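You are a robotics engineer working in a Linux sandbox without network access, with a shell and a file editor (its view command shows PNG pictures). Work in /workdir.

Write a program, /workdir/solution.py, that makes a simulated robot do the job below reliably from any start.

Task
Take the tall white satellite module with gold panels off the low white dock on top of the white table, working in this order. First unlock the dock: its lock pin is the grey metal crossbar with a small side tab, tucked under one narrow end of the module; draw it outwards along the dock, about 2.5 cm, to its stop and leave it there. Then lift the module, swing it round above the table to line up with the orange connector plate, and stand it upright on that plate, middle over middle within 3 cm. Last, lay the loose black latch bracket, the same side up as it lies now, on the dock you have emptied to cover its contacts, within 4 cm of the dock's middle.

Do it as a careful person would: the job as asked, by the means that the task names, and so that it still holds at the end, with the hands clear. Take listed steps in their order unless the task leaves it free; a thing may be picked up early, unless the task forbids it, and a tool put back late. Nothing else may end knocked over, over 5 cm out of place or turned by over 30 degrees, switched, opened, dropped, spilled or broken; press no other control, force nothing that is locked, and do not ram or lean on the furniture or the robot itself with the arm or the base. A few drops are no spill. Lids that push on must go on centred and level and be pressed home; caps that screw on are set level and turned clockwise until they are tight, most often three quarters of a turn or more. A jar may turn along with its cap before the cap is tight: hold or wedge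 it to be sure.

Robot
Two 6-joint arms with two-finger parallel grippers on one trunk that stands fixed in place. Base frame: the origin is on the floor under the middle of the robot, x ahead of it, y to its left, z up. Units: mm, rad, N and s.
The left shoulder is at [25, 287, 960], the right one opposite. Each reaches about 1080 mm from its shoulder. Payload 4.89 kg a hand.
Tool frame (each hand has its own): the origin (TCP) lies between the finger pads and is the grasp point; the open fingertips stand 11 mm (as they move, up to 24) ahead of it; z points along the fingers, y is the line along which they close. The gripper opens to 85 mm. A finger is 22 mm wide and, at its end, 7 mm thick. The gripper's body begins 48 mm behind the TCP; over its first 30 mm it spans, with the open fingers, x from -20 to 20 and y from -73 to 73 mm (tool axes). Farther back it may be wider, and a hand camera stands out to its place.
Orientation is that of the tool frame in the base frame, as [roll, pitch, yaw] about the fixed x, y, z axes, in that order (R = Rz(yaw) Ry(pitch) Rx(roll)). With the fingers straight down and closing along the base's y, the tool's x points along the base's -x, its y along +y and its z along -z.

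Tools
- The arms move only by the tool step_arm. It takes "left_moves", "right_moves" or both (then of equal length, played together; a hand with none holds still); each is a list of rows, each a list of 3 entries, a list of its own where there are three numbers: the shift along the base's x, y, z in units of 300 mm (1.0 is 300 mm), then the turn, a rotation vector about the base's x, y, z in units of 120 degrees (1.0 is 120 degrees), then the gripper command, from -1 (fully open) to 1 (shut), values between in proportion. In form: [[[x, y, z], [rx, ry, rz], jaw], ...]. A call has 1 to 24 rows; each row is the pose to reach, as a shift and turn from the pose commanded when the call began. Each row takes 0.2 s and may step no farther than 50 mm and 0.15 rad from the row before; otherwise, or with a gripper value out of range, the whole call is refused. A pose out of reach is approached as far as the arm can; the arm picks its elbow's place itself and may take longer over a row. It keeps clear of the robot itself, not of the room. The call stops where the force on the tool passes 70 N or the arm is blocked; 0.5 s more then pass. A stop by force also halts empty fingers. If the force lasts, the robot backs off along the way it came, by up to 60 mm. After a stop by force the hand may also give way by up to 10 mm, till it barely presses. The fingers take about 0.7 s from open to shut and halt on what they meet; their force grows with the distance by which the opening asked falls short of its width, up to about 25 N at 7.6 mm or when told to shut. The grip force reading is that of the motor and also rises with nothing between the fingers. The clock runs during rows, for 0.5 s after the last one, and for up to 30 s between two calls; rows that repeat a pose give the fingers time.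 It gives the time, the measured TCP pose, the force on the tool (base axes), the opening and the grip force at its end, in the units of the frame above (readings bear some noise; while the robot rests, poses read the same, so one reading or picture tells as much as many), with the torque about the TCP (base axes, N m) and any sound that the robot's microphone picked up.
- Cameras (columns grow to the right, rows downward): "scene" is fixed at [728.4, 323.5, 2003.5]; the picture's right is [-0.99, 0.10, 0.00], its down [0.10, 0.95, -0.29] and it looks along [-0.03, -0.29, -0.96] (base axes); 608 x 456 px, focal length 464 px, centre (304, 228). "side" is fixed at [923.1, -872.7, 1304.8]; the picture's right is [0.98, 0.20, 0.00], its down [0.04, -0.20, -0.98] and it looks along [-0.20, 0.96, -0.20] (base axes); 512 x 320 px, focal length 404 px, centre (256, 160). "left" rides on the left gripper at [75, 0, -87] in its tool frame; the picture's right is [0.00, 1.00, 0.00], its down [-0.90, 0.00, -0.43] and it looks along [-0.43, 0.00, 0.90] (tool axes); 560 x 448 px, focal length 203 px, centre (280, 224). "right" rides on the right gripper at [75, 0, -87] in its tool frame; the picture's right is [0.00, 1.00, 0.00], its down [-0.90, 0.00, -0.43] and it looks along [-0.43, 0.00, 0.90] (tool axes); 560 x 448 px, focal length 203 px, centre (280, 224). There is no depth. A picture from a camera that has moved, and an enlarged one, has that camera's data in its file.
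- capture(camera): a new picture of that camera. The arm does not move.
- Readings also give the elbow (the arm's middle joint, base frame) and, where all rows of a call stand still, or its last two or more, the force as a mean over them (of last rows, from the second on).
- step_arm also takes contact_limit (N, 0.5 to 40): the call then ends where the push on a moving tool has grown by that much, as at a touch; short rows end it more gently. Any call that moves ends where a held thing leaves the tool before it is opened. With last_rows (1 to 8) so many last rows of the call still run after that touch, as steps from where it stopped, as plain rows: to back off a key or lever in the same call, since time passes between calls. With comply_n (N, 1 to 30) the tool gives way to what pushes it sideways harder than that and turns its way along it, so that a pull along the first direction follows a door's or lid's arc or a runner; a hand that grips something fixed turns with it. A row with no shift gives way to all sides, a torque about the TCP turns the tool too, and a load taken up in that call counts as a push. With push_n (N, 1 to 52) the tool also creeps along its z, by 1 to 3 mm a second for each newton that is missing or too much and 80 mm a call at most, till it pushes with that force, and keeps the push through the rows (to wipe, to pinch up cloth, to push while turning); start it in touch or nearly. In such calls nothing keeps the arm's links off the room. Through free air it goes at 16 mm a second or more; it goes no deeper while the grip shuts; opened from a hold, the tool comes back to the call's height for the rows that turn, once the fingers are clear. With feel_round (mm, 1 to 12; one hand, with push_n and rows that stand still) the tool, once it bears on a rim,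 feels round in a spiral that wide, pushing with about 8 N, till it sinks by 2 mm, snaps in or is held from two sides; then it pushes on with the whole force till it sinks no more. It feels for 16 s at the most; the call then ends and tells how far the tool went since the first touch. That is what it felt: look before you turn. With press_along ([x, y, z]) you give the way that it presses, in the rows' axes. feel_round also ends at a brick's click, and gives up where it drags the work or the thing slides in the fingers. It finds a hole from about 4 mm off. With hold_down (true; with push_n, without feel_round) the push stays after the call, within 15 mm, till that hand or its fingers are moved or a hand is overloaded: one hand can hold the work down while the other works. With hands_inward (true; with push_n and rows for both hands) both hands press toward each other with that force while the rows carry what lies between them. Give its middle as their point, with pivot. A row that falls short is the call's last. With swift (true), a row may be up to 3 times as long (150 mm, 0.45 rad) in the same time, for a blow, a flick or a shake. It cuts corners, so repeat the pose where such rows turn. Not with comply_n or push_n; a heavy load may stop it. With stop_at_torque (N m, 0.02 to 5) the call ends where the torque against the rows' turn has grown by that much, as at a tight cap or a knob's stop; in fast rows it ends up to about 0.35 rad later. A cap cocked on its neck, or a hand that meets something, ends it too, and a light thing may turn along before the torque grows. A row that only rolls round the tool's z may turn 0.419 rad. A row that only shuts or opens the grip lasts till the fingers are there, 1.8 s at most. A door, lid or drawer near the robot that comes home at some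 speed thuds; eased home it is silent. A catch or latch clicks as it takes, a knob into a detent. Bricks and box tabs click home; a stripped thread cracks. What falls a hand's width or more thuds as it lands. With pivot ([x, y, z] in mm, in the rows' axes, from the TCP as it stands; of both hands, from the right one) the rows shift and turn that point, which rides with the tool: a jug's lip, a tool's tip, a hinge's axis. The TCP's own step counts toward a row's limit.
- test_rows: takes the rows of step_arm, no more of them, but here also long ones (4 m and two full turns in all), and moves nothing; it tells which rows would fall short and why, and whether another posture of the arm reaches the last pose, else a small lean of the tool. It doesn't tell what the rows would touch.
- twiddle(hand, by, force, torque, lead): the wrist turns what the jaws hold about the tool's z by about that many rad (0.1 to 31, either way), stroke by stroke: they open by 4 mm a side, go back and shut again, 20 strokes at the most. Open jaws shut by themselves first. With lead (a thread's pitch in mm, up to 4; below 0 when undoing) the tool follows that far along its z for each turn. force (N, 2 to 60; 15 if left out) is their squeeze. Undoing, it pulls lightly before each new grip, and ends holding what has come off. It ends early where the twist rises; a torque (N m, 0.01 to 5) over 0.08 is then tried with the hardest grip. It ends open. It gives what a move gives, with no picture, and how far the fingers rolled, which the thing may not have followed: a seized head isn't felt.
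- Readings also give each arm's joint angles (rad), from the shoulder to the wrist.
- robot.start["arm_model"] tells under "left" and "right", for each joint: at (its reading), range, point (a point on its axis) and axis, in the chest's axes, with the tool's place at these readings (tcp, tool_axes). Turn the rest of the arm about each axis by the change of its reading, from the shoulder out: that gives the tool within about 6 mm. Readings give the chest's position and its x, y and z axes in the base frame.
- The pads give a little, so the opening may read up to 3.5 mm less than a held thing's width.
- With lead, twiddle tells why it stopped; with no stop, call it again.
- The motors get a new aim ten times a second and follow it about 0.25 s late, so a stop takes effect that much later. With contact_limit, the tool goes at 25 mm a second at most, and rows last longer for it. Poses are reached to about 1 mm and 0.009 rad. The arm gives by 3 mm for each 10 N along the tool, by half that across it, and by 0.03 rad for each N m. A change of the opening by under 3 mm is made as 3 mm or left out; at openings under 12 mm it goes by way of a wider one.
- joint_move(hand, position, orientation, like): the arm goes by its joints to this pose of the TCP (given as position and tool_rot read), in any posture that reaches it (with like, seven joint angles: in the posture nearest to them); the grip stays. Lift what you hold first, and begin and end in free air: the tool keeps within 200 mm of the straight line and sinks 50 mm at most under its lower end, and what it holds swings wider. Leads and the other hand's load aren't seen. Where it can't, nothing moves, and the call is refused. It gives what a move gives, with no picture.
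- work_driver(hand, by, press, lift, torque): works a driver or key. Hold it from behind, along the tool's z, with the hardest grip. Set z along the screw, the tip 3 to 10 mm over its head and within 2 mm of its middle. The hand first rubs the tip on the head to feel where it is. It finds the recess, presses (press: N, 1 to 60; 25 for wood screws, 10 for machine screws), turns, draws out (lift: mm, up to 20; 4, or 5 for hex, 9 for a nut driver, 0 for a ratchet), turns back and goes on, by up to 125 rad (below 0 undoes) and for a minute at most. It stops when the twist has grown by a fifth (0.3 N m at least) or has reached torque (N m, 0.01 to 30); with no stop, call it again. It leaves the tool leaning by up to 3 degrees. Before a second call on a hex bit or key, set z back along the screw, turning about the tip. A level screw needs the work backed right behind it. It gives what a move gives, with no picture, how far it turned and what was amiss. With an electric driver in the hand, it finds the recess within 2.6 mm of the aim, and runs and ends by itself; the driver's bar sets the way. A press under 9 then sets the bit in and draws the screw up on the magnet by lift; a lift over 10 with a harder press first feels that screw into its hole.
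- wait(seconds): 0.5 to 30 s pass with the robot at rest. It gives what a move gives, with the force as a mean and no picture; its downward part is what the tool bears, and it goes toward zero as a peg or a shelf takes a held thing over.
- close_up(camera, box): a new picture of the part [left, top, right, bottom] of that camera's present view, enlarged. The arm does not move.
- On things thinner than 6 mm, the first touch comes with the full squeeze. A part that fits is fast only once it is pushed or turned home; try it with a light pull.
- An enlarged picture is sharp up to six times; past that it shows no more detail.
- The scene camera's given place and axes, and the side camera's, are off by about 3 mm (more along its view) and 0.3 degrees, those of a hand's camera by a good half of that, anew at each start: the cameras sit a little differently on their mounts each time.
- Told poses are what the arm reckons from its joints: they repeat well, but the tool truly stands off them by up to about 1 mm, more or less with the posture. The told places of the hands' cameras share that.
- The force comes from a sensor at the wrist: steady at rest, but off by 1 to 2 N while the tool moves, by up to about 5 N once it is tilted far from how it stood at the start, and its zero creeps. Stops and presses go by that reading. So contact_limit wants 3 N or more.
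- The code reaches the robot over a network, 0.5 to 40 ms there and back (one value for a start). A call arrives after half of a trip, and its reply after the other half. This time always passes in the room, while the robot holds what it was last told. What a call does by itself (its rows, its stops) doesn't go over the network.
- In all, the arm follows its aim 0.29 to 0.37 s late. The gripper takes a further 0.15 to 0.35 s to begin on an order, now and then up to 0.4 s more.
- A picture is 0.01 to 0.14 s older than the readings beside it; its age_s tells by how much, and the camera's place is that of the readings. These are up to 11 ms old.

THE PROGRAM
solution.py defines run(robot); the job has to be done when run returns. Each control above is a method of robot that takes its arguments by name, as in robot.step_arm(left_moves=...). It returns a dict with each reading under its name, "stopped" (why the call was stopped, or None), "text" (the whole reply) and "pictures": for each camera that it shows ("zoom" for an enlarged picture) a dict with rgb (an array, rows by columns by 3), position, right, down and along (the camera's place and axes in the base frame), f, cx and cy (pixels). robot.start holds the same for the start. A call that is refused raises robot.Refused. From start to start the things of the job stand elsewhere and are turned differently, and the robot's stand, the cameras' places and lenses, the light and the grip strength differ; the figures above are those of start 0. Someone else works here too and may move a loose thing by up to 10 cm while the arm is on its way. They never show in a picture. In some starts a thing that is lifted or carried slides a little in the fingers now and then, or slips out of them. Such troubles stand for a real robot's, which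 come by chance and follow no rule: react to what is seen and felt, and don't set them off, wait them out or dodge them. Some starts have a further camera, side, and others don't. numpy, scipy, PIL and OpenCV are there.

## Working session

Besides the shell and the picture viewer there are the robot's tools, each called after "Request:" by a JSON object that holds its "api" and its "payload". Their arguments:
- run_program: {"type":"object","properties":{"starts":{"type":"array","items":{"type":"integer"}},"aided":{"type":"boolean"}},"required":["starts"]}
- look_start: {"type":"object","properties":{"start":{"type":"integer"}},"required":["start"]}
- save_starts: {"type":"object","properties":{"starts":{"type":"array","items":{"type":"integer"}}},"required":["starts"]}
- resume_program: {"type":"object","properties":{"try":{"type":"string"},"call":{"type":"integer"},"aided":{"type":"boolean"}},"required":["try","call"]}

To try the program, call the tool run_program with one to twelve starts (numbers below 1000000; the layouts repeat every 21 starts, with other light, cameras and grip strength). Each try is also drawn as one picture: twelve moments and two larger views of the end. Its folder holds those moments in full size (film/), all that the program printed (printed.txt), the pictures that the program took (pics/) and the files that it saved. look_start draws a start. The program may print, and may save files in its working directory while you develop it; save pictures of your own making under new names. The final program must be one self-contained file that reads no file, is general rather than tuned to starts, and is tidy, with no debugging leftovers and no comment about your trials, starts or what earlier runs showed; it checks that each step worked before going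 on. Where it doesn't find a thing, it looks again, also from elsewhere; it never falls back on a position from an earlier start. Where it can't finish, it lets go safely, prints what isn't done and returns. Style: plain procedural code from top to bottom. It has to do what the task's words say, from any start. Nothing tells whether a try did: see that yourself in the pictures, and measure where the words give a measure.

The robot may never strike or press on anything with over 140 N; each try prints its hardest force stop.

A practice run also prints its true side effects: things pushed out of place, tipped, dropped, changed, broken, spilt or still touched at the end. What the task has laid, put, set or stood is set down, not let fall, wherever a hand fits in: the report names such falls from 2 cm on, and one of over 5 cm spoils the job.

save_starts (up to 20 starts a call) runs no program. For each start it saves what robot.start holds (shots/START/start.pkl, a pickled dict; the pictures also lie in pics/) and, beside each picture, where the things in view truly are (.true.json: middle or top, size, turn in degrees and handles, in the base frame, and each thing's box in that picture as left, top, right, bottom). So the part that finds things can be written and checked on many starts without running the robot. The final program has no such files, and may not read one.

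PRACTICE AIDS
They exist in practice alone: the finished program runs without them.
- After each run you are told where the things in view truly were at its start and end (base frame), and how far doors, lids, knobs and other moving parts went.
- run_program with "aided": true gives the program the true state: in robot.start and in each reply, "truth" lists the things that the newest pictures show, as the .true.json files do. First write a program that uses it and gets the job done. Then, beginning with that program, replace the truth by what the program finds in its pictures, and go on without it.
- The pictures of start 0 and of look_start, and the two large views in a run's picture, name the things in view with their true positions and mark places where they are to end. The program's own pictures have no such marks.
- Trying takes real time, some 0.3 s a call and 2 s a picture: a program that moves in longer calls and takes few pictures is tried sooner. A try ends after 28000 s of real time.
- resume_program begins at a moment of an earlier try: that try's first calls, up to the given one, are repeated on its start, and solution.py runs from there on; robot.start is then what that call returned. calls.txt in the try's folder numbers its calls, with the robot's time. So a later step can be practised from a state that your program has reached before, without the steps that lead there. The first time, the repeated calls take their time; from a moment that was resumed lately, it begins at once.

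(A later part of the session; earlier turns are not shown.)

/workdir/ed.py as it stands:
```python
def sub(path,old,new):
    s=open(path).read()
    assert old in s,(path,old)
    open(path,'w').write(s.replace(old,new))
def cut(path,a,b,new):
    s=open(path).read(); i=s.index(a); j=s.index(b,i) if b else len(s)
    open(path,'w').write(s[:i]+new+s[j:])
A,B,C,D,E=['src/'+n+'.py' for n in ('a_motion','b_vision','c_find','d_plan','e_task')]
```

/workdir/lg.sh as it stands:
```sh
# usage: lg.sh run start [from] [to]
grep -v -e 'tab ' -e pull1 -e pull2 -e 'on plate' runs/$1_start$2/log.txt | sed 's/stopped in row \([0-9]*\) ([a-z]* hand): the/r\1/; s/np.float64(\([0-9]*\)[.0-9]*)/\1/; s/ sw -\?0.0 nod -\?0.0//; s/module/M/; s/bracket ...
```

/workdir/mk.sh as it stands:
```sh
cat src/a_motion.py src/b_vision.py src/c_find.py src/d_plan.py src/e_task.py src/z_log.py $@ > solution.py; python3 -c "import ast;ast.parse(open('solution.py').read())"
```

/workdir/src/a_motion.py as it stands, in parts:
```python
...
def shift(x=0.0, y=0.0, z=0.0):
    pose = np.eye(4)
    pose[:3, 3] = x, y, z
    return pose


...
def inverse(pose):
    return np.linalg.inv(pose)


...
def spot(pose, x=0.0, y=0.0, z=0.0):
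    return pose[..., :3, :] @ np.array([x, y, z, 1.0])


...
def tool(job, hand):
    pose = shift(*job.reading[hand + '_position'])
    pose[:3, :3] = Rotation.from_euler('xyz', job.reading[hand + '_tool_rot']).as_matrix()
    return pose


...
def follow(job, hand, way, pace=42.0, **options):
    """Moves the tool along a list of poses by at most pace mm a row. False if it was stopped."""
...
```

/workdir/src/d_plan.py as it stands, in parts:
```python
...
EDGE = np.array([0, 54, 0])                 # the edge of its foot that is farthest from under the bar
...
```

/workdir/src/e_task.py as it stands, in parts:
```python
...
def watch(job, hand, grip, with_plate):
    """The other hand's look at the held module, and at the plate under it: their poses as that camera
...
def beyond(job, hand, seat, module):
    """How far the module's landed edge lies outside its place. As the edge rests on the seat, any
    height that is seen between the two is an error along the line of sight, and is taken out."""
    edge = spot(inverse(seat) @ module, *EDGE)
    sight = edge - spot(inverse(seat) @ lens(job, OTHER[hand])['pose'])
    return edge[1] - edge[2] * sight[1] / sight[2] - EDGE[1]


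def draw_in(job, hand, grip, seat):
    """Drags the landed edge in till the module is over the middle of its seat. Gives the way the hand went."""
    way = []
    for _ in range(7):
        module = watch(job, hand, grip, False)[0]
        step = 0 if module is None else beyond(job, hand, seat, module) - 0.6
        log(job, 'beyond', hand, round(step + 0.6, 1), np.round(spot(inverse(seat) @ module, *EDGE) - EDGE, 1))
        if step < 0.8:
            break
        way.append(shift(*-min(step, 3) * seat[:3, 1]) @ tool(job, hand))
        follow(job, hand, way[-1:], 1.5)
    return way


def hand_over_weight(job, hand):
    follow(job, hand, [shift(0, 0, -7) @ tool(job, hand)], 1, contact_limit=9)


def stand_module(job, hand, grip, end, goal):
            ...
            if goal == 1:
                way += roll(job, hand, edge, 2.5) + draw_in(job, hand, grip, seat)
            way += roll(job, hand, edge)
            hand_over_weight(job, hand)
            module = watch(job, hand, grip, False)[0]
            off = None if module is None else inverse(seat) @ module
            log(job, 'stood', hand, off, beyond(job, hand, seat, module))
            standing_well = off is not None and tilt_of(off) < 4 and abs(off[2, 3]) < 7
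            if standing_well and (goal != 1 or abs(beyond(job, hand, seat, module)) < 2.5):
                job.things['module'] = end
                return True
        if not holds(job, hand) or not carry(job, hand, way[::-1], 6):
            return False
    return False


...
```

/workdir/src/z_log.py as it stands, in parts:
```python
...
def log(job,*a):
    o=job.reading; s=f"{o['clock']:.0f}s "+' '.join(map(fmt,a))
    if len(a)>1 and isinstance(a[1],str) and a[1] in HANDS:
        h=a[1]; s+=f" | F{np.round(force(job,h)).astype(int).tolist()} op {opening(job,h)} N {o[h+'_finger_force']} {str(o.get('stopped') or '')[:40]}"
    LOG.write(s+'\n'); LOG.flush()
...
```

```bash
cd /workdir; cat src/b_vision.py src/c_find.py
```

```text
# ---------------------------------------------------------------- what the things look like

GOLD, ORANGE, DARK, PALE = range(4)


def colour_maps(picture):
    """How gold, orange, dark and pale (not gold) each pixel is; edges are steps of 0.1 to 0.4."""
    if 'maps' not in picture:
        red, green, blue = np.moveaxis(cv2.GaussianBlur(picture['rgb'].astype(np.float32), (0, 0), 0.8), -1, 0)
        orange = (red - green) / (red + green + 20)
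        gold = (green - blue) / (green + blue + 20) - 1.5 * np.maximum(orange - 0.1, 0)
        picture['maps'] = np.array([gold, orange, -0.25 * np.log(np.maximum(red, np.maximum(green, blue)) + 10), -gold])
    return picture['maps']


def mirrored(points):
    return [(side * x, y) for x, y in points for side in (1, -1)]


def slab(points, *heights):
    return np.array([(x, y, z) for x, y in points for z in heights], float)


def barrel(begin, end, y, z, radius):
    around = np.linspace(0, 2 * np.pi, 20, endpoint=False)
    return np.array([(x, y + radius * np.cos(a), z + radius * np.sin(a)) for x in (begin, end) for a in around])


def module_shape():
    """Convex parts as (colour, corners, the way it faces). Parts of no colour only hide others."""
    middle = shift(0, 0, 125.2)
    panel = slab(mirrored([(83.7, 35.4), (83.7, -35.4), (60.2, -45.3), (65.4, 45.1)]), 105.7)
    hinges = [barrel(-54, 54, -45.5, 115, 10), barrel(54, 78, 45.5, 115, 10), barrel(-78, -54, 45.5, 115, 10)]
    parts = [(PALE, np.array([(0, -11, 231), (-9.5, -36, 231), (9.5, -36, 231), (0, -36, 246)]), Z)]
    for face in (np.eye(4), turn(Y, -90), turn(Z, 180) @ turn(Y, -90)):
        parts += [(GOLD, apply(middle @ face, panel), face[:3, 2])]
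        parts += [(None, apply(middle @ face, hinge), face[:3, 2]) for hinge in hinges]
    for (x, z), side in product([(80, 88), (86, -79.7), (-80, -87.3), (-86, 80.2)], (1, -1)):
        square = [(x + a, 50.2 * side, z + b) for a, b in product((-5.8, 5.8), repeat=2)]
        parts += [(DARK, apply(middle, square), side * Y)]
    return parts


def plate_shape():
    bend = [(96.3 + 7 * np.cos(a), side * (46.6 + 7 * np.sin(a))) for a in np.radians([0, 30, 60, 90]) for side in (1, -1)]
    hinges = [barrel(*row, 34.5, 10.1) for row in [(-51.7, 51.7, 56), (52, 101.4, -56), (-101.4, -52, -56)]]
    return [(ORANGE, part, None) for part in [slab(mirrored(bend), 2.1, 25.9), *hinges]]


def bracket_shape():
    half = slab([(0, 32.9), (65.7, 37.1), (73.6, 15), (73.6, -15), (65.7, -35.8), (0, -33.6)], 0.5, 7.4)
    hinges = [barrel(44.3, 65.7, 46, 10.9, 8.9), barrel(25.4, 46.6, -46, 10.9, 8.9)]
    return [(DARK, part * [side, 1, 1], None) for part in [half, *hinges] for side in (1, -1)]


SHAPES = {'module': module_shape(), 'plate': plate_shape(), 'bracket': bracket_shape()}


# ---------------------------------------------------------------- finding things

def outline(picture, name, pose):
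    """Points on the thing's visible edges (own frame), their outward normals in the picture, their colours."""
    height, width = picture['rgb'].shape[:2]
    eye = spot(inverse(pose) @ picture['pose'])
    covered = np.zeros((height, width), np.uint8)
    if 'in_front' in picture:
        cv2.fillConvexPoly(covered, cv2.convexHull(project(picture, picture['in_front']).astype(np.int32)), 1)
    rows = []
    for colour, points, facing in SHAPES[name]:
        if facing is not None and unit(eye - points.mean(0)) @ facing < 0.2:
            continue
        pixels = project(picture, apply(pose, points))
        ring = cv2.convexHull(pixels.astype(np.float32), returnPoints=False)[:, 0]
        if facing is None or colour is None:
            cv2.fillConvexPoly(covered, np.round(np.clip(pixels[ring], -1e4, 1e4) * 8).astype(np.int32), 1, shift=3)
        for a, b in zip(ring, np.roll(ring, -1)):
            along = pixels[b] - pixels[a]
            count = int(np.linalg.norm(points[b] - points[a]) / 4 + 0.3)
            if colour is not None and count and np.linalg.norm(along) > 4:
                normal = unit(np.array([along[1], -along[0]]))
                rows += [(*(points[a] + k * (points[b] - points[a])), *normal, colour) for k in (np.arange(count) + 0.5) / count]
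    rows = np.array(rows).reshape(-1, 6)
    outside = np.round(project(picture, apply(pose, rows[:, :3])) + 3 * rows[:, 3:5]).astype(int)
    shown = np.all((outside > 3) & (outside < [width - 4, height - 4]), 1)
    shown[shown] = covered[outside[shown, 1], outside[shown, 0]] == 0
    return rows[shown, :3], rows[shown, 3:5], rows[shown, 5]


def contrast(picture, pixels, normals, colours, reach):
    """By how much each edge's colour is stronger just inside than just outside."""
    def sample(at):
        where = [np.broadcast_to(colours, at.shape[:-1]), at[..., 1], at[..., 0]]
        return ndimage.map_coordinates(colour_maps(picture), where, order=1, mode='nearest')
    return sample(pixels - reach * normals) - sample(pixels + reach * normals)


def scale(picture, pose):
    """Pixels to the millimetre at this place."""
    return picture['f'] / max(spot(inverse(picture['pose']) @ pose)[2], 50)


def best_of(picture, name, poses, span):
    """Of these poses, each moved across the view by up to span, the one whose edges fit best."""
    steps = np.array(list(product(np.arange(-span, span + 1, 3.0), repeat=2)))
    best = (-np.inf, poses[0])
    for pose in poses:
        points, normals, colours = outline(picture, name, pose)
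        if len(points) > 10:
            moves = steps @ picture['pose'][:3, :2].T
            pixels = project(picture, apply(pose, points) + moves[:, None])
            scores = np.minimum(contrast(picture, pixels, normals, colours, max(2.5 * scale(picture, pose), 1.5)), 0.15).mean(1)
            best = max(best, (scores.max(), shift(*moves[scores.argmax()]) @ pose), key=lambda entry: entry[0])
    return best[1]


def edges(picture, name, pose, span):
    """The outline's points, normals, the pixels where an edge lies within span (mm), and whether it does."""
    points, normals, colours = outline(picture, name, pose)
    pixels = project(picture, apply(pose, points))
    offsets = np.linspace(-1, 1, 41) * max(span * scale(picture, pose), 2.5)
    steps = contrast(picture, pixels + offsets[:, None, None] * normals, normals, colours, 1.5)
    peak = steps.argmax(0)
    found = (steps.max(0) > 0.035) & (peak > 0) & (peak < 40)
    return points, normals, pixels + offsets[peak, None] * normals, found


def fit(picture, name, pose, upright=True):
    """Refines a pose on the picture's edges. Gives it with the share of the outline that was found there."""
    slack = np.array([50, 50, 3, 0.005, 0.005, 0.3] if upright else [50, 50, 50, 0.3, 0.3, 0.3])
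    centre = spot(pose, 0, 0, SIZE[name][2] / 2)
    change = np.zeros(6)

    def moved(by):
        spun = np.eye(4)
        spun[:3, :3] = Rotation.from_rotvec(by[3:]).as_matrix()
        return shift(*(centre + by[:3])) @ spun @ shift(*-centre) @ pose

    for span in (8, 5, 4, 3, 2, 2):
        points, normals, seen, found = edges(picture, name, moved(change), span)
        if found.sum() < 12:
            return pose, 0.0

        def misses(by):
            return dot(project(picture, apply(moved(by), points)) - seen, normals)

        for _ in range(3):
            miss = misses(change)
            slope = np.array([misses(change + 1e-3 * step) - miss for step in np.eye(6)]).T / 1e-3
            weight = found / (1 + (miss / max(0.25 * span * scale(picture, pose), 0.7)) ** 2) ** 2
            change -= np.linalg.solve(slope.T * weight @ slope + np.diag(slack ** -2), slope.T * weight @ miss + change / slack ** 2)
    return moved(change), float(np.mean(found & (np.abs(misses(change)) < max(0.8 * scale(picture, pose), 1.0))))


def search(picture, name, groups, span, upright=True):
    """The best fit that is reached from any of these groups of poses, and its share of the outline."""
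    best = (groups[0][0], 0.0)
    for poses in groups:
        first = fit(picture, name, best_of(picture, name, poses, span), upright)
        best = max(best, first, fit(picture, name, first[0], upright), key=lambda entry: entry[1])
        if best[1] > 0.9:
            break
    return best


GRID = 4.0
GRID_POINTS = np.stack(np.meshgrid(np.arange(250, 1350, GRID), np.arange(-950, 1000, GRID)), -1)


def from_above(picture, image, height):
    """The image laid out on the level plane at this height."""
    pixels = project(picture, np.dstack([GRID_POINTS, np.full(GRID_POINTS.shape[:2], height)])).astype(np.float32)
    return cv2.remap(image, pixels[..., 0], pixels[..., 1], cv2.INTER_LINEAR)


def table_colour(picture):
    pixels = picture['rgb'].reshape(-1, 3)[::7].astype(np.float32)
    light = pixels.min(1)
    return np.median(pixels[light >= np.percentile(light, 60)], axis=0)


def candidates(picture, name, foot):
    """The likeliest places of the thing, standing at this height, in a whole picture."""
    seen = SHAPES[name][1:2] if name == 'module' else SHAPES[name]
    colour, parts = seen[0][0], [points for _, points, _ in seen]
    white = colour_maps({'rgb': np.tile(table_colour(picture), (3, 3, 1))})[colour, 1, 1]
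    low, high = {GOLD: (0.07, 0.16), ORANGE: (0.10, 0.20), DARK: (0.22, 0.34)}[colour]
    strength = np.clip((colour_maps(picture)[colour] - white - low) / (high - low), 0, 1)
    strength = from_above(picture, strength, foot + parts[0][:, 2].max())
    yaws = np.arange(0, 360, 7.5)
    scores = []
    for yaw in yaws:
        inside = np.zeros((75, 75), np.uint8)
        for points in parts:
            ring = cv2.convexHull(np.round((apply(turn(Z, yaw), points)[:, :2] / GRID + 37) * 8).astype(np.int32))
            cv2.fillConvexPoly(inside, ring, 1, shift=3)
        around = cv2.dilate(inside, np.ones((9, 9), np.uint8)) - inside
        scores.append(cv2.filter2D(strength, -1, inside / inside.sum() - around / around.sum(), borderType=cv2.BORDER_CONSTANT))
    top, yaw = np.max(scores, 0), yaws[np.argmax(scores, 0)]
    peaks = np.argwhere((top == ndimage.maximum_filter(top, 25)) & (top > 0.3))
    peaks = sorted(map(tuple, peaks), key=lambda peak: -top[peak])[:3]
    return [level(*GRID_POINTS[peak], foot, yaw[peak]) for peak in peaks]


# The heights at which each thing may stand: on the dock, the table or the plate.
STANDS = {'module': (975, TABLE, TABLE + 27, TABLE + 44), 'plate': (TABLE,), 'bracket': (TABLE, TABLE + 73)}


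def nearest_stand(name, z):
    return min(STANDS[name], key=lambda height: abs(height - z))


def standing(name, pose):
    """The pose made exactly level at one of the thing's heights, if it is nearly so."""
    height = nearest_stand(name, pose[2, 3])
    if tilt_of(pose) > 1.5 or abs(height - pose[2, 3]) > 8:
        return pose
    return level(*spot(pose, 0, 0, 15)[:2], height, yaw_of(pose))


def twisted(pose, twists):
    return [pose @ turn(Z, twist) for twist in twists]


def level_fit(picture, name, guess):
    """The best fit of the thing standing level near a guess, either way round."""
    fits = [search(picture, name, [twisted(guess, half_turn + np.array([-4, 0, 4]))], 15) for half_turn in (0, 180)]
    return max(fits, key=lambda entry: entry[1])


def askew_fit(picture, name, guess):
    """The best fit of the thing near a guess if it has been dropped and one of its sides is propped up."""
    eye, half = picture['pose'][:3, 3], SIZE[name][2] / 2
    ray = spot(guess, 0, 0, half) - eye
    foot = nearest_stand(name, corners(guess, SIZE[name])[:, 2].min())
    groups = []
    for half_turn, way in product((0, 180), range(0, 360, 90)):
        groups.append([])
        for tilt, aside, twist in product((8, 16, 24, 32, 40), (-30, 0, 30), (-8, 0, 8)):
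            pose = turn(Z, yaw_of(guess) + half_turn + twist) @ turn(turn(Z, way + aside)[:3, 0], tilt) @ shift(0, 0, -half)
            height = foot - corners(pose, SIZE[name], -3)[:, 2].min()
            groups[-1].append(shift(*eye + ray * (height - eye[2]) / ray[2]) @ pose)
    return search(picture, name, groups, 15, upright=False)


def whole_views(job):
    """Whole pictures of the table: the scene camera's, then the hands' from several places."""
    for hand in HANDS:
        park(job, hand)
    yield snap(job, 'scene')
    for y in (-200, 200, -550, 550):
        hand = 'left' if y > 0 else 'right'
        if viewpoint(job, hand, np.array([780.0, y, TABLE]), np.array([-0.5, 0, 1]), 620):
            yield snap(job, hand)
            park(job, hand)


def sightings(job, name):
    """Poses in which the thing is seen on the table, view by view, the likeliest first. Each likely
    place is enlarged, and the thing is tried there at each of its heights, level and then askew."""
    for picture in whole_views(job):
        eye, looks = picture['pose'][:3, 3], []
        for guess in candidates(picture, name, np.mean(STANDS[name])):
            close = snap(job, picture['camera'], corners(guess, SIZE[name], 35))
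            ray = spot(guess, 0, 0, SIZE[name][2]) - eye
            looks += [(close, shift(*ray * (foot - guess[2, 3]) / ray[2]) @ guess) for foot in STANDS[name]]
        fits = [level_fit(close, name, guess) for close, guess in looks]
        fits = [(level(*pose[:2, 3], guess[2, 3], yaw_of(pose)), share) for (pose, share), (_, guess) in zip(fits, looks)]
        if name != 'plate' and all(share < 0.75 for _, share in fits):
            fits += [(pose, share - 0.05) for pose, share in (askew_fit(close, name, guess) for close, guess in looks)]
        for pose, share in sorted(fits, key=lambda entry: -entry[1])[:2]:
            log(job, 'sighting', name, picture['camera'], pose, share)
            if share > 0.6:
                yield pose
    raise Trouble(f'the {name} was not found')


def locate(job, name):
    job.things[name] = next(sightings(job, name))


def clutter(job):
    """Where the scene camera sees something other than bare table, on the grid."""
    picture = snap(job, 'scene')
    colours = (cv2.GaussianBlur(picture['rgb'].astype(np.float32), (0, 0), 1) + 5) / (table_colour(picture) + 5)
    bare = (colours.max(-1) > 0.5) & (colours.max(-1) < 1.35 * colours.min(-1))
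    job.clutter = ndimage.binary_opening(from_above(picture, bare.astype(np.float32), TABLE + 15) < 0.5, iterations=2)


def cluttered(job, points):
    cells = np.round((points[..., :2] - GRID_POINTS[0, 0]) / GRID).astype(int)
    rows, columns = job.clutter.shape
    return job.clutter[np.clip(cells[..., 1], 0, rows - 1), np.clip(cells[..., 0], 0, columns - 1)]
```

```bash
cd /workdir; cat src/d_plan.py src/z_log.py; sh lg.sh 062 369 250 290
```

```text
# ---------------------------------------------------------------- planning a transfer

BAR = np.array([0, -45.5, 240.0])       # the middle of the module's top hinge bar
EDGE = np.array([0, 54, 0])                 # the edge of its foot that is farthest from under the bar
BAR_WIDTH, WAIST_WIDTH, BARREL_LENGTH = 19.0, 68.5, 21.3
STAND_OFF = 65.0
FOOTPRINT = {'module': (-145, 145, -95, 80), 'bracket': (-95, 95, -75, 75)}     # as carried, with a margin
BERTH = {'module': (-116, 116, -85, 72), 'bracket': (-88, 88, -70, 70)}         # as set down and lifted
FEET = {'module': [(66, -70), (90, 60)], 'bracket': [(74, -55), (74, 55)]}
LOWEST_WAY = {'module': TABLE + 45, 'bracket': TABLE}
HOVER = 38.0                            # how high over its place the module's carry begins and ends
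TABLE_TOP = np.array([[-650, 360], [-320, 100]])    # the part near the robot, in the frame of the dock fixed on it
STOP_COST = 45.0

# Places as (pose, cost). The module's seats on the plate: in the first, the hinge barrels of the two
# mesh; in the second, half a turn round, the module stands on the plate's barrels.
SEATS = [(shift(1.0, 11.0, 27), 0), (level(0, 0, 44.5, 180), 40)]

# The bracket's beds on the dock. Lying along the dock it covers the contacts and is borne by them and
# by the dock's barrels. The beds off the middle are for an arm that cannot reach farther.
BEDS = [(level(0, y, 73, half_turn + twist), 2 * abs(y) + (180 - half_turn) / 30 + twist ** 2 / 20)
        for y in (0, -15) for half_turn in (0, 180) for twist in range(-30, 31, 10)]


def about(point, axis, degrees):
    return shift(*point) @ turn(axis, degrees) @ shift(*-np.array(point, float))


def leaning(point, swing, nod=0.0):
    return about(point, Y, nod) @ about(point, X, -swing)


def camera_sides(lean):
    """A leaning hand must have its camera on top."""
    return (1, -1) if abs(lean) <= 20 else (np.sign(lean),)


def module_grips(squeeze):
    """Ways to take the bar: slanted, so that the outer finger hooks under it, and leaning along it.
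    The bar lies off the module's middle, so the hand first tips the module about its far edge, the more the
    weaker its squeeze, till the weight no longer twists it in the fingers. Short of reach, the foot slides."""
    grips = []
    for slant, lean, sliding, less in product(range(20, 41, 5), range(-60, 61, 10), (0, 2, 4, 5.5, 9), (0, 3) if squeeze < 26 else (0,)):
        a, b = np.radians([slant, lean])
        inward = Y * np.sin(a) - Z * np.cos(a)
        z = inward * np.cos(b) + X * np.sin(b)
        tip = BAR + inward * (18 - 0.35 * abs(slant - 31) - 11 * abs(np.sin(b))) + X * lean ** 3 / 30000
        tilt = np.clip(12 - 0.6 * (squeeze - 21), 2, 12) + 0.3 * max(slant - 30, 0) - less
        slide, heights = sliding * min(tilt, 12), (1, 1, 2) if sliding < 6 else (2, 22, 36)
        cost = (slant - 27) ** 4 / 600 + lean ** 2 / 100 + max(abs(lean) - 40, 0) + slide / 2 + heights[-1] * tilt / 15 + 40 * less
        for side in camera_sides(lean):
            pose = pointing(tip - 24 * z, z, side * X)
            back, carried, lift = pose @ shift(0, 0, -STAND_OFF), leaning(EDGE, tilt) @ pose, shift(0, -slide, HOVER)
            tipping = [shift(0, -slide * k, height) @ leaning(EDGE, tilt * k) @ pose for k, height in zip((0.4, 0.6, 1), heights)]
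            grips.append(SimpleNamespace(
                pose=pose, carried=carried, lift=lift, cost=cost, inward=inward, width=BAR_WIDTH * (np.cos(a) + np.sin(a)),
                label=(slant, lean, int(slide), less),
                hover=HOVER, headroom=20,
                take=[back, pose, *tipping, lift @ carried], put=[back, pose, carried, shift(0, 0, HOVER) @ carried]))
    return grips


def bracket_grips():
    """Ways to take the bracket: across its waist, leaning along its length, or else by the ends of one
    of its barrels, from which it sags."""
    waist = [(np.eye(4), WAIST_WIDTH, 17, lean, 0) for lean in np.arange(-55, 56, 2.5)]
    barrels = [(level(x, y, 0, 90), BARREL_LENGTH, 23.5, lean, 22) for x, y in mirrored([(55, 49), (36, -49)]) for lean in range(-30, 31, 10)]
    grips = []
    for frame, width, ahead, lean, sag in waist + barrels:
        b = np.radians(lean)
        z = X * np.sin(b) - Z * np.cos(b)
        tip = np.array([0.2 * lean, 0, 2 + 11 * abs(np.sin(b))])
        for side in camera_sides(lean):
            pose = frame @ pointing(tip - ahead * z, z, side * X)
            grips.append(SimpleNamespace(
                pose=pose, carried=pose, lift=shift(0, 0, 30), cost=1.4 * sag + lean ** 2 / 80, width=width, hover=14 + sag, headroom=10 + sag,
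                label=(float(lean), int(frame[0, 3])),
                take=[shift(0, 0, 85) @ pose, shift(0, 0, 40) @ pose, pose], put=[shift(0, 0, 45) @ pose, pose]))
    return grips


def arm_room(job, hand, poses, touching, skip=()):
    """The working arm's clearance at these tool poses, with the other arm parked."""
    return room(job, hand, joints(hand, poses), touching, skip, [joints(OTHER[hand], parked(OTHER[hand]))])


def touched(job, name, stand):
    """What the fingers come near when they take or put the thing there."""
    on_dock = box_distance(stand[None, :3, 3], job.things['dock'], SIZE['dock'])[0] < 15
    return [name, 'dock'] if on_dock else [name]


def tightness(job, name, hand, grips, stand, stage):
    """For each grip, a cost for how tight it is to take or put the thing there; inf if the arm cannot."""
    scene = SimpleNamespace(things=dict(job.things, **{name: stand}))
    poses = stand @ np.array([getattr(grip, stage) for grip in grips])
    clear = np.full(len(grips), -1.0)
    within = reaches(hand, poses).all(1)
    clear[within] = arm_room(scene, hand, poses[within], touched(job, name, stand), ['bracket']).min(1)
    return np.where(clear > 0, 3 * np.maximum(10 - clear, 0), np.inf)


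def lifted(grip, stand):
    """Where a thing is taken when it is lifted from its stand, even if it lay askew."""
    return level(*stand[:3, 3] + 2.5 * tilt_of(stand) * Z, yaw_of(stand)) @ grip.lift


def patch(x0, x1, y0, y1):
    return slab(product(np.linspace(x0, x1, 13), np.linspace(y0, y1, 11)), 0)


def on_table(job, points):
    points = apply(inverse(job.things['dock']), points)[..., :2]
    return np.all((points > TABLE_TOP[:, 0]) & (points < TABLE_TOP[:, 1]), -1)


def tops(job, name, points):
    """The height of what lies at these points of the table, apart from the named thing."""
    heights = TABLE + 45.0 * cluttered(job, points)
    for other, pose in job.things.items():
        if other != name:
            over = box_distance(points + pose[2, 3] * Z, pose, SIZE[other]) < 1
            heights = np.maximum(heights, over * (pose[2, 3] + SIZE[other][2]))
    return heights


def carry_way(job, name, hand, grip, start, end):
    """Tool poses that take the lifted thing from above start to above end, low but over all that is in
    the way, and over bare table as far as can be, in case it falls. None if there is no such way."""
    start, end = lifted(grip, start), end @ shift(0, 0, grip.hover)
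    spin = wrap(yaw_of(end) - yaw_of(start))
    part = np.linspace(0, 1, 41)
    line = np.linspace(start[:3, 3], end[:3, 3], len(part))
    homeward = unit((ARM_BASE * MIRROR[hand] - line[20]) * [1, 1, 0])
    ways = []
    for swing, bend, turning in product((spin, spin - 360 * np.sign(spin)), (0, 40, 80, 140, 200, -40, -80, -140),
                                        ((0, 1), (0, 0.5), (0.25, 0.75), (0.5, 1))):
        places = line + bend * np.sin(np.pi * part)[:, None] * homeward
        yaws = yaw_of(start) + np.interp(part, turning, (0, swing))
        poses = np.array([level(*place[:2], 0, yaw) for place, yaw in zip(places, yaws)])
        steps = np.maximum(np.linalg.norm(np.diff(places, axis=0), axis=1), 320 * np.radians(np.abs(np.diff(yaws))))
        under = apply(poses[1:], patch(-85, 85, -60, 60))
        risk = steps @ (0.3 + (tops(job, name, under) > TABLE).any(1) + 2 * ~on_table(job, under).all(1))
        heights = np.maximum(tops(job, name, apply(poses[1:-1], patch(*FOOTPRINT[name]))).max(1), LOWEST_WAY[name])
        needs = np.concatenate([[start[2, 3]], heights + grip.headroom, [end[2, 3]]])
        along = np.concatenate([[0], np.cumsum(steps)])
        poses[:, 2, 3] = (needs - 0.4 * np.abs(along - along[:, None])).max(1)
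        poses[[0, -1]] = start, end
        way = poses @ grip.carried
        if heights.max() < TABLE + 100 and np.abs(np.diff(joints(hand, way), axis=0)).max() < 0.5:
            ways.append((risk, way))
    for _, way in cheapest(ways, len(ways)):
        if arm_room(job, hand, way, [name, 'dock'], [name]).min() > 0:
            return way
    return None


def workable(job, name, hand, grip, start, end):
    cost = tightness(job, name, hand, [grip], start, 'take') + tightness(job, name, hand, [grip], end, 'put')
    return np.isfinite(cost[0]) and carry_way(job, name, hand, grip, start, end) is not None


def resting_places(job, name):
    """Bare spots on the table top, near the thing, at which it could be set down and taken up again."""
    places = job.things['dock'] @ [shift(x, y) for x, y in product(*(range(*span, 10) for span in TABLE_TOP))]
    near = np.linalg.norm(spot(places) - job.things[name][:3, 3], axis=1) < 450
    stands = (places[near, None] @ np.array(twisted(np.eye(4), range(0, 360, 10)))).reshape(-1, 4, 4)
    stands = stands[on_table(job, apply(stands, slab(mirrored(FEET[name]), 0))).all(1)]
    for other, pose in job.things.items():
        margin = 30 if other == 'dock' else 3
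        if other != name:
            stands = stands[box_distance(stands[:, :3, 3], pose, SIZE[other]) > 70]
            stands = stands[box_distance(apply(stands, patch(*BERTH[name])), pose, SIZE[other]).min(1) > margin]
    stands = stands[~cluttered(job, apply(stands, patch(-85, 85, -60, 60))).any(1)]
    return np.random.default_rng(0).permutation(stands)[:1200]


def best_grips(grips, costs, hand, stands, stage):
    """For each stand, the cheapest of the grips that is within reach there, and its cost."""
    best, price = np.zeros(len(stands), int), np.full(len(stands), np.inf)
    for k in np.argsort(costs)[:np.isfinite(costs).sum()]:
        wanting = np.flatnonzero(np.isinf(price))
        served = wanting[reaches(hand, stands[wanting, None] @ np.array(getattr(grips[k], stage))).all(1)]
        best[served], price[served] = k, costs[k]
    return best, price


def cheapest(options, count):
    return sorted((option for option in options if np.isfinite(option[0])), key=lambda option: option[0])[:count]


def plan(job, name, goals, held=None):
    """The hand, the grip and the stand for the next carry: to one of the goals (pose, cost) or to a stop
    on the table, from which another grip reaches one. The last value is the goal's number, or None.
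    Failing that, it goes to a stop at which it is easier to take. A held (hand, grip) thing keeps its grip."""
    start, grips = job.things[name], job.grips[name]
    own = np.array([grip.cost for grip in grips])
    takes, puts, options, makeshifts = {}, {}, [], []
    for hand in HANDS:
        allowed = [held is None or hand == held[0] and grip is held[1] for grip in grips]
        takes[hand] = np.where(allowed, own + tightness(job, name, hand, grips, start, 'take'), np.inf)
        puts[hand] = np.array([own + cost + tightness(job, name, hand, grips, end, 'put') for end, cost in goals])
        direct = takes[hand] + puts[hand] - own
        for goal, k in np.argwhere(np.isfinite(direct)):
            options.append((direct[goal, k], goal, [(hand, grips[k], start, goals[goal][0])]))
    stops = resting_places(job, name)
    away = np.linalg.norm(stops[:, :3, 3] - start[:3, 3], axis=1)
    onward = {hand: best_grips(grips, puts[hand].min(0), hand, stops, 'take') for hand in HANDS}
    again = np.min([best_grips(grips, own, hand, stops, 'take')[1] for hand in HANDS], 0)
    for hand in HANDS:
        first, there = best_grips(grips, takes[hand], hand, stops, 'put')
        for k in np.flatnonzero(np.isfinite(there)):
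            leg = (hand, grips[first[k]], start, stops[k])
            if held or again[k] < takes[hand].min() - 10:
                makeshifts.append((there[k] + min(again[k], 500) + away[k] / 20, None, [leg]))
            for second, (later, on) in onward.items():
                end = goals[puts[second][:, later[k]].argmin()][0]
                detour = away[k] + np.linalg.norm(stops[k, :3, 3] - end[:3, 3])
                options.append((STOP_COST + there[k] + on[k] + detour / 100, None, [leg, (second, grips[later[k]], stops[k], end)]))
    for cost, goal, legs in cheapest(options, 400) + cheapest(makeshifts, 100):
        if all(workable(job, name, *leg) for leg in legs):
            job.note = (cost, [(leg[0][0], leg[1].label) for leg in legs])
            hand, grip, _, end = legs[0]
            return hand, grip, end, goal
    raise Trouble(f'no arm can move the {name} where it has to go')


NAMES={'module':'satellite module','dock':'corner dock','plate':'spare connector plate','bracket':'small latch bracket'}
def truths(o):
    T={t['name']:t for t in o.get('truth',[])}
    return {k:(T[n]['centre'],T[n]['yaw'],T[n]['tilt'],T[n]['foot_top_z'][0]) for k,n in NAMES.items() if n in T}
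LOG=open('log.txt','w')
def fmt(a):
    if isinstance(a,np.ndarray) and a.shape==(4,4):
        return f"[{a[0,3]:.1f} {a[1,3]:.1f} {a[2,3]:.1f} yaw {yaw_of(a):.1f} sw {lean_of(a)[0]:.1f} nod {lean_of(a)[1]:.1f}]"
    if isinstance(a,float): return f'{a:.2f}'
    return str(a)
def log(job,*a):
    o=job.reading; s=f"{o['clock']:.0f}s "+' '.join(map(fmt,a))
    if len(a)>1 and isinstance(a[1],str) and a[1] in HANDS:
        h=a[1]; s+=f" | F{np.round(force(job,h)).astype(int).tolist()} op {opening(job,h)} N {o[h+'_finger_force']} {str(o.get('stopped') or '')[:40]}"
    LOG.write(s+'\n'); LOG.flush()
_send=send
def send(job,hand,poses,**o):
    ok=_send(job,hand,poses,**o)
    odd=[l for l in job.reading['text'].split('\n') if not l.startswith(('clock','left','right','chest'))]
    e=np.linalg.norm(gap(tool(job,hand),poses[-1])[0])
    if (odd and not o.get('contact_limit')) or (ok and e>6): log(job,'   !!',hand,round(e,1),' '.join(odd)[:200],angles(job,hand).round(2))
    if ok and e>6:
        mv,sp=gap(tool(job,hand),poses[-1])
        try: log(job,'   why',job.robot.test_rows(**{hand+'_moves':[[(mv/300).tolist(),(sp/np.radians(120)).tolist(),0]]})['text'][:300].replace('\n',' '))
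        except Exception as x: log(job,'   why',x)
    if not ok and o.get('contact_limit',0)>=30: log(job,'   !!',hand,' '.join(odd)[:60])
    return ok
```

```bash
cd /workdir; cat lg.sh; sh lg.sh 062 369 | head -75 | cut -c1-170
```

```text
# usage: lg.sh run start [from] [to]
grep -v -e 'tab ' -e pull1 -e pull2 -e 'on plate' runs/$1_start$2/log.txt | sed 's/stopped in row \([0-9]*\) ([a-z]* hand): the/r\1/; s/np.float64(\([0-9]*\)[.0-9]*)/\1/; s/ sw -\?0.0 nod -\?0.0//; s/module/M/; s/bracket/B/; s/ right / R /; s/ left / L /' | cut -c1-165 | sed -n "${3:-1},${4:-200}p"
6s sighting M scene [891.3 -262.4 964.0 yaw -107.2] 0.87
6s sighting plate scene [738.0 137.3 920.0 yaw 144.9] 0.93
6s sighting B scene [737.0 -191.3 920.0 yaw -122.2] 0.90
16s inspect M R [891.3 -261.2 975.1 yaw -107.3 sw 0.1 nod -0.2] 0.98
37s inspect M R [891.2 -261.2 975.5 yaw -107.3 sw 0.2 nod -0.2] 1.00
41s sighting plate scene [738.0 137.3 920.0 yaw 144.9] 0.93
41s plan (104, [('r', (30, -10, 0, 0)), ('r', (30, 30, 0, 0))]) None [633.1 -316.7 920.0 yaw -37.3]
80s narrow R | F[-1, 2, 0] op 28.8 N 0.0 
84s deep R 1.20 | F[-2, 2, 1] op 29.1 N 0.8 r14 forc
85s bar shut R -0.30 | F[-1, 2, 3] op 25.7 N 27.0 
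89s    !! R r18 held thing L the tool | F[-1, 2, 0] op 0.0 N 20.2 stopped in row 18 (right hand): the held
89s release R | F[-1, 2, 0] op 0.0 N 20.2 r18 held
97s sighting M scene [910.1 -269.0 975.0 yaw -104.8] 0.87
106s inspect M R [910.9 -267.2 975.3 yaw -104.5 sw 0.2 nod -0.1] 1.00
110s sighting plate scene [738.0 137.3 920.0 yaw 144.9] 0.93
110s plan (108, [('r', (30, -20, 0, 0)), ('r', (30, 30, 0, 0))]) None [633.1 -316.7 920.0 yaw -37.3]
150s narrow R | F[-1, 2, 0] op 28.8 N 0.0 
154s deep R 1.40 | F[-2, 3, 0] op 29.1 N 1.2 r16 forc
155s bar shut R -0.30 | F[-4, 2, 3] op 25.7 N 25.5 
182s watch M R [604.9 -341.8 964.4 yaw -36.8 sw 19.0 nod 1.7] 0.93 slid [ 0.1  7.  -4.1] 10.50
182s miss R [  8.2  40.  -10.6] -0.50 | F[0, 2, -13] op 26.4 N 27.1 
184s watch M R [636.5 -314.6 953.5 yaw -36.8 sw 19.0 nod 1.7] 0.92 slid [-0.1  7.6 -4.3] 10.50
184s miss R [-0.5 -0.8  0.3] -0.50 | F[-1, 1, -13] op 26.4 N 26.9 
187s touch R 5.80 | F[0, 2, -12] op 26.4 N 27.0 r6 force
187s watch M R [635.9 -315.2 942.5 yaw -36.7 sw 19.4 nod 1.6] 0.92 slid [-0.2  8.9 -7.5] 10.60
192s rolled R | F[0, 1, -2] op 26.7 N 26.7 
194s watch M R [632.8 -318.5 922.5 yaw -37.0 sw 0.2 nod 0.1] 1.00 slid [-0.7  9.6 -8.4] 11.40
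194s stood R [0.8 -1.6 2.5 yaw 0.4 sw 0.2 nod 0.1] -4.24 | F[-1, 2, -2] op 26.7 N 27.2 r7 force
194s release R | F[-1, 2, -2] op 26.7 N 27.2 r7 force
204s inspect M R [632.6 -322.6 918.6 yaw -36.6 sw 0.2 nod -0.2] 0.94
207s sighting plate scene [738.0 137.3 920.0 yaw 144.9] 0.92
207s plan (50, [('r', (30, 30, 0, 0))]) 1 [738.0 137.3 964.5 yaw -35.1]
225s narrow R | F[-2, 2, 0] op 28.5 N 0.1 
229s deep R 1.20 | F[-1, 1, 1] op 28.8 N 0.7 r15 forc
230s bar shut R -0.30 | F[-2, 0, 4] op 25.7 N 25.6 
269s watch M R [740.4 130.6 1010.5 yaw -36.5 sw 9.6 nod -1.8] 0.86 slid [-2.8 -0.4 -0. ] 0.80
269s watch plate R [737.0 137.6 921.1 yaw 144.6 sw -0.0 nod -0.1] 0.97
269s miss R [ -8.2  11.6 -21.5] 1.20 | F[-1, 1, -14] op 25.7 N 25.0 
272s watch M R [740.3 143.9 989.1 yaw -35.2 sw 9.6 nod -1.8] 0.94 slid [-3.3 -1.  -0.1] 0.70
272s watch plate R [737.1 137.6 921.0 yaw 144.8 sw -0.0 nod -0.1] 1.00
272s miss R [ 0.8  0.8 -0.3] 0.00 | F[-1, 1, -14] op 25.7 N 24.5 
277s touch R -0.70 | F[0, 1, -12] op 25.7 N 24.7 r13 forc
277s watch M R [741.0 146.4 975.9 yaw -35.1 sw 9.1 nod -1.6] 0.98 slid [-3.1 -1.  -0.3] 0.50
280s rolled R | F[-1, 3, -10] op 25.7 N 24.7 
280s watch M R [740.4 145.8 968.6 yaw -34.8 sw 2.5 nod -0.1] 0.99 slid [-3.2 -1.2 -0.2] 0.50
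280s beyond R 9.30 [-2.4  8.6  0.6] | F[-1, 3, -10] op 25.7 N 24.7 
281s watch M R [739.7 143.7 968.5 yaw -34.8 sw 2.5 nod -0.1] 1.00 slid [-3.4 -0.7  0.1] 0.60
281s beyond R 7.10 [-1.7  6.4  0.5] | F[0, 2, -11] op 25.7 N 24.8 
283s watch M R [738.8 142.0 968.4 yaw -34.7 sw 2.2 nod -0.1] 0.99 slid [-3.3 -1.  -0. ] 0.30
283s beyond R 5.40 [-1.6  4.5  0.8] | F[0, 3, -11] op 25.7 N 24.9 
284s watch M R [737.5 140.2 968.4 yaw -34.7 sw 2.0 nod -0.1] 0.98 slid [-3.4 -1.2 -0.2] 0.20
284s beyond R 3.40 [-1.6  2.3  1. ] | F[0, 3, -10] op 25.7 N 25.0 
286s watch M R [735.9 136.8 967.8 yaw -34.7 sw 2.1 nod -0.1] 0.98 slid [-3.1 -0.7 -0.3] -0.20
286s beyond R -1.20 [-1.  -1.4  0.2] | F[-1, 2, -10] op 25.1 N 24.7 
287s rolled R | F[-1, 4, -9] op 25.7 N 25.5 
289s watch M R [731.0 130.2 965.0 yaw -34.8 sw 1.9 nod -0.1] 0.99 slid [-3.2 -0.3 -0.4] 1.90
289s stood R [-0.8 -9.6 -0.6 yaw 0.4 sw 1.9 nod -0.1] -12.19 | F[0, 4, -6] op 25.7 N 26.1 r6 force
293s watch M R [729.4 119.3 986.3 yaw -35.7 sw 16.2 nod -2.9] 0.95 slid [-2.8  0.6 -3.2] 7.70
293s watch plate R [737.4 137.6 920.7 yaw 144.8 sw -0.0 nod -0.1] 1.00
293s miss R [-2.7 28.6  9.8] 0.40 | F[0, 2, -14] op 26.4 N 27.0 
295s watch M R [761.5 167.8 994.6 yaw -36.1 sw 9.2 nod -3.2] 0.85 slid [-3.2  0.9 -3.2] 8.10
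295s watch plate R [736.7 137.3 921.0 yaw 145.0 sw -0.0 nod -0.1] 0.99
295s miss R [ -1.7 -31.5  -4.3] 1.10 | F[-1, 2, -14] op 26.4 N 26.9 
299s watch M R [741.8 141.9 991.1 yaw -35.1 sw 9.5 nod -2.9] 0.91 slid [-3.2  0.6 -3. ] 8.30
299s watch plate R [736.9 137.6 921.2 yaw 144.7] 1.00
299s miss R [ 0.7  1.4 -0.6] -0.20 | F[0, 2, -14] op 26.4 N 26.5 
304s touch R -0.80 | F[-1, 1, -9] op 26.4 N 27.0 r13 forc
304s watch M R [743.1 144.0 977.7 yaw -34.6 sw 9.0 nod -3.0] 0.98 slid [-2.9  1.3 -3.1] 8.40
306s rolled R | F[-1, 3, -9] op 26.4 N 26.8 
306s watch M R [743.1 142.4 969.0 yaw -34.6 sw 2.6 nod -0.2] 0.99 slid [-3.5  0.4 -2.5] 8.30
306s beyond R 8.40 [1.7 7.5 0.8] | F[-1, 3, -9] op 26.4 N 26.8 
308s watch M R [742.2 140.9 968.5 yaw -34.7 sw 2.4 nod -0.1] 1.00 slid [-3.4  1.1 -2.9] 8.20
308s beyond R 6.40 [1.9 5.8 0.5] | F[0, 3, -10] op 26.4 N 26.6 
309s watch M R [741.1 139.5 968.4 yaw -34.8 sw 2.1 nod -0.1] 0.99 slid [-3.4  1.1 -2.8] 7.90
309s beyond R 4.70 [1.9 4.  0.6] | F[0, 3, -11] op 26.4 N 26.7 
```

```bash
cd /workdir; for d in runs/05[5-9]_* runs/06*_*; do if [ -f $d/log.txt ] && grep -q beyond $d/log.txt; then echo "$d: $(grep -E 'beyond|stood|module on plate' $d/log.txt | awk '/beyond/{printf "%s ", $4} /stood/{printf "| stood sw%s b=%s || ", $10, $13} /on plate/{last=$0} END{print substr(last, index(last,"["))}')"; fi; done | cut -c1-260
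```

```text
runs/058_start350: 7.80 7.00 4.70 0.10 | stood sw-0.0 b=| || 7.40 6.60 3.20 -0.20 | stood sw0.5 b=| || 6.80 6.40 6.00 2.90 -0.20 | stood sw-0.1 b=| || 
runs/060_start330: 8.90 8.70 7.70 3.40 -1.70 | stood sw0.2 b=| || [2.4 -1.3 44.0 yaw -179.2 sw -0.0 nod -0.0]
runs/060_start348: | stood sw0.3 b=| || 5.90 6.10 3.70 0.70 | stood sw0.1 b=| || [6.5 -3.1 44.0 yaw 179.9 sw -0.0 nod -0.0]
runs/060_start349: 11.90 9.80 4.30 4.40 4.10 -14.30 | stood sw0.3 b=| || 7.30 6.30 0.60 | stood sw1.2 b=| || 6.20 5.90 0.80 0.90 1.00 0.40 | stood sw10.0 b=| || 1.00 1.20 1.00 0.90 0.70 | stood sw0.4 b=| || 7.50 6.90 1.00 0.10 | stood sw10.9 b=| || 7.90 7.30 0
runs/060_start350: | stood sw0.0 b=| || 6.60 6.20 4.30 1.90 -0.00 | stood sw0.5 b=| || [3.3 2.4 44.0 yaw 179.8 sw -0.0 nod -0.0]
runs/060_start351: 8.00 7.20 3.90 0.10 | stood sw-0.2 b=| || [-1.3 0.4 44.0 yaw -179.5 sw -0.0 nod -0.0]
runs/060_start356: | stood sw-0.0 b=| || 6.60 4.00 -0.50 | stood sw0.2 b=| || [1.4 0.1 44.0 yaw -180.0 sw -0.0 nod -0.0]
runs/062_start349: 8.30 8.20 5.90 3.60 -0.50 | stood sw0.3 b=-1.40 || [1.5 -0.5 44.0 yaw 179.6 sw -0.0 nod -0.0]
runs/062_start369: | stood sw0.2 b=-4.24 || 9.30 7.10 5.40 3.40 -1.20 | stood sw1.9 b=-12.19 || 8.40 6.40 4.70 2.30 -1.90 | stood sw9.2 b=-54.77 || 7.80 7.60 6.20 3.90 -2.20 | stood sw12.2 b=-66.24 || [-178.5 436.7 0.0 yaw 178.5 sw -0.0 nod -0.0]
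runs/062_start371: 6.90 6.00 1.90 -1.20 | stood sw0.0 b=-0.95 || [0.1 -5.3 44.0 yaw 179.9 sw -0.0 nod -0.0]
```

```bash
cd /workdir; cat src/x_stand.py; cat /tmp/p.py; cat runs/062_start369/calls.txt | sed -n '95,150p' | cut -c1-150; tail -30 runs/062_start369/printed.txt | cut -c1-250
```

```text
def resumed(robot):
    start = dict(robot.wait(seconds=0.5), pictures={})
    for c in ('scene', *HANDS):
        r = robot.capture(camera=c); start['pictures'][c] = r['pictures'][c]
    job = begin(SimpleNamespace(start=start))
    job.robot = robot
    T = {t['name']: t for t in robot.capture(camera='scene')['truth']}
    job.things = {k: level(*T[n]['centre'][:2], T[n]['foot_top_z'][0], T[n]['yaw']) for k, n in NAMES.items() if n in T}
    job.clutter = np.zeros(GRID_POINTS.shape[:2], bool)
    return job


def true_offset(robot):
    T = {t['name']: t for t in robot.capture(camera='scene')['truth']}
    m, p = T['satellite module'], T['spare connector plate']
    return np.round(turn(Z, m['yaw'])[:3, :3].T @ (np.array(m['centre']) - p['centre']), 1), m['tilt'], wrap(m['yaw'] - p['yaw'] + 180), p['centre']


def run(robot):
    job = resumed(robot)
    hand = job.holder = min(HANDS, key=lambda h: opening(job, h))
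    job.jaw[hand] = 0
    grip = next(g for g in module_grips(job.reading[hand + '_finger_force']) if g.label == LABEL)
    job.load, job.width = 'module', grip.width
    job.in_hand = inverse(grip.pose)
    end = job.things['plate'] @ SEATS[GOAL][0]
    for k in range(REPEAT):
        home = tool(job, hand)
        ok = stand_module(job, hand, grip, end, GOAL)
        log(job, 'RESULT', ok, true_offset(robot))
        if not ok: break
        if k < REPEAT - 1:
            stand = tool(job, hand) @ job.in_hand
            carry(job, hand, [stand @ leaning(EDGE, t) @ inverse(stand) @ tool(job, hand) for t in (3, 6, 9, 11)], 5)
            carry(job, hand, [shift(0, 0, 20) @ tool(job, hand), shift(5 * np.cos(k * 2), 5 * np.sin(k * 2), 35) @ tool(job, hand)], 5)
    release(job, hand)
    log(job, 'END', true_offset(robot))
LABEL, GOAL, REPEAT = (30,30,0,0), 1, 4
95 279.9 s step_arm
96 279.9 s close_up
97 281.3 s step_arm
98 281.4 s close_up
99 282.9 s step_arm
100 282.9 s close_up
101 284.3 s step_arm
102 284.3 s close_up
103 285.8 s step_arm
104 285.8 s close_up
105 287.3 s step_arm
106 289.1 s step_arm
107 289.1 s close_up
108 292.9 s step_arm
109 293.0 s close_up
110 295.1 s step_arm
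111 295.2 s close_up
112 298.7 s step_arm
113 298.8 s close_up
114 300.7 s step_arm
115 303.9 s step_arm
116 303.9 s close_up
117 306.4 s step_arm
118 306.4 s close_up
119 307.9 s step_arm
120 307.9 s close_up
121 309.4 s step_arm
122 309.4 s close_up
123 310.9 s step_arm
124 310.9 s close_up
125 312.4 s step_arm
126 312.4 s close_up
127 314.1 s step_arm
128 316.2 s step_arm
129 316.2 s close_up
130 320.1 s step_arm
131 320.1 s close_up
132 322.5 s step_arm
133 322.6 s close_up
134 325.8 s step_arm
135 325.8 s close_up
136 328.8 s step_arm
137 328.9 s close_up
138 332.5 s step_arm
139 335.8 s step_arm
140 335.8 s close_up
141 340.3 s step_arm
142 340.3 s close_up
143 342.0 s step_arm
144 342.0 s close_up
145 343.7 s step_arm
146 343.7 s close_up
147 345.4 s step_arm
148 345.4 s close_up
149 347.1 s step_arm
150 347.1 s close_up
Stopped: the module was not found. Not done: stand the module on the plate; lay the bracket on the dock; check that the module still stands on the plate
```

```bash
cd /workdir; cat > /tmp/e.py <<'EOF'
from ed import *
cut(E, 'def draw_in(', 'def hand_over_weight', '''def draw_in(job, hand, grip, seat):
    """Drags the landed edge in till it is on the barrels' crest. The pull is then slackened, or it would
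    draw the edge on down their inner side. Gives the way the hand went."""
    way = []
    for _ in range(9):
        module = watch(job, hand, grip, False)[0]
        far = 0 if module is None else beyond(job, hand, seat, module)
        log(job, 'beyond', hand, round(far, 1), np.round(spot(inverse(seat) @ module, *EDGE) - EDGE, 1))
        step = min(0.5 * (far - 1.5), 2.5) if far > 3.2 else -2.0
        way.append(shift(*-step * seat[:3, 1]) @ tool(job, hand))
        follow(job, hand, way[-1:], 1.5)
        if step < 0:
            break
    return way


''')
sub(E, "abs(beyond(job, hand, seat, module)) < 2.5", "abs(beyond(job, hand, seat, module)) < 4")
EOF
python3 /tmp/e.py; grep -n "def cut" -A8 ed.py; sed -n 76,92p runs/062_start369/calls.txt; grep -n "def draw_in" -A22 src/e_task.py; sh mk.sh src/x_stand.py /tmp/p.py; cat /tmp/p.py
```

```text
5:def cut(path,a,b,new):
6-    s=open(path).read(); i=s.index(a); j=s.index(b,i) if b else len(s)
7-    open(path,'w').write(s[:i]+new+s[j:])
8-A,B,C,D,E=['src/'+n+'.py' for n in ('a_motion','b_vision','c_find','d_plan','e_task')]
76 207.8 s close_up
77 220.5 s step_arm
78 222.1 s step_arm
79 223.9 s step_arm
80 225.3 s step_arm
81 228.8 s step_arm
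82 230.0 s step_arm
83 234.3 s step_arm
84 244.0 s step_arm
85 252.4 s step_arm
86 260.9 s step_arm
87 264.5 s step_arm
88 268.6 s step_arm
89 268.6 s close_up
90 272.2 s step_arm
91 272.2 s close_up
92 274.2 s step_arm
259:def draw_in(job, hand, grip, seat):
260-    """Drags the landed edge in till it is on the barrels' crest. The pull is then slackened, or it would
261-    draw the edge on down their inner side. Gives the way the hand went."""
262-    way = []
263-    for _ in range(9):
264-        module = watch(job, hand, grip, False)[0]
265-        far = 0 if module is None else beyond(job, hand, seat, module)
266-        log(job, 'beyond', hand, round(far, 1), np.round(spot(inverse(seat) @ module, *EDGE) - EDGE, 1))
267-        step = min(0.5 * (far - 1.5), 2.5) if far > 3.2 else -2.0
268-        way.append(shift(*-step * seat[:3, 1]) @ tool(job, hand))
269-        follow(job, hand, way[-1:], 1.5)
270-        if step < 0:
271-            break
272-    return way
273-
274-
275-def hand_over_weight(job, hand):
276-    follow(job, hand, [shift(0, 0, -7) @ tool(job, hand)], 1, contact_limit=9)
277-
278-
279-def stand_module(job, hand, grip, end, goal):
280-    """Stands the hovering module at its end pose, on a seat of the plate or on the table, under the other
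281-    hand's eye. It hangs aslant, so it is landed on its lowest edge and rolled upright. On the plate's
LABEL, GOAL, REPEAT = (30,30,0,0), 1, 4
```

Request:
{"api": "resume_program", "payload": {"try": "062_start369", "call": 85, "aided": true}}

```text
start 369: the program ran to its end; ended at 402 s after 123 calls; force stops 0; side effects: none; picture: runs/063_start369/film.png
truly, at the start (base frame, mm): corner dock lock pin middle [859.0, -317.0, 985.0], slid to 26.0 (shut 0.0, open 26.0); satellite module middle [892.0, -260.0, 1100.0], turned -107.0 degrees; spare connector plate middle [740.0, 139.0, 942.0], turned 145.0 degrees; small latch bracket middle [739.0, -189.0, 930.0], turned -122.0 degrees; corner dock middle [892.0, -260.0, 956.0], turned -107.0 degrees
truly, at the end (base frame, mm): corner dock lock pin middle [852.0, -342.0, 985.0], slid to -0.0 (shut 0.0, open 26.0); satellite module middle [740.0, 141.0, 1089.0], turned -34.0 degrees; spare connector plate middle [740.0, 139.0, 942.0], turned 145.0 degrees; small latch bracket middle [739.0, -189.0, 930.0], turned -122.0 degrees; corner dock middle [892.0, -260.0, 956.0], turned -107.0 degrees
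truly, parts that move: corner dock lock pin slides from 0 (shut) to 26 (open) mm: 26 at the start, -0 to 26 on the way, -0 at the end; corner dock contact block slides from 0 (shut) to 3 (open) mm: -0 at the start, -0 to -0 on the way, -0 at the end
```

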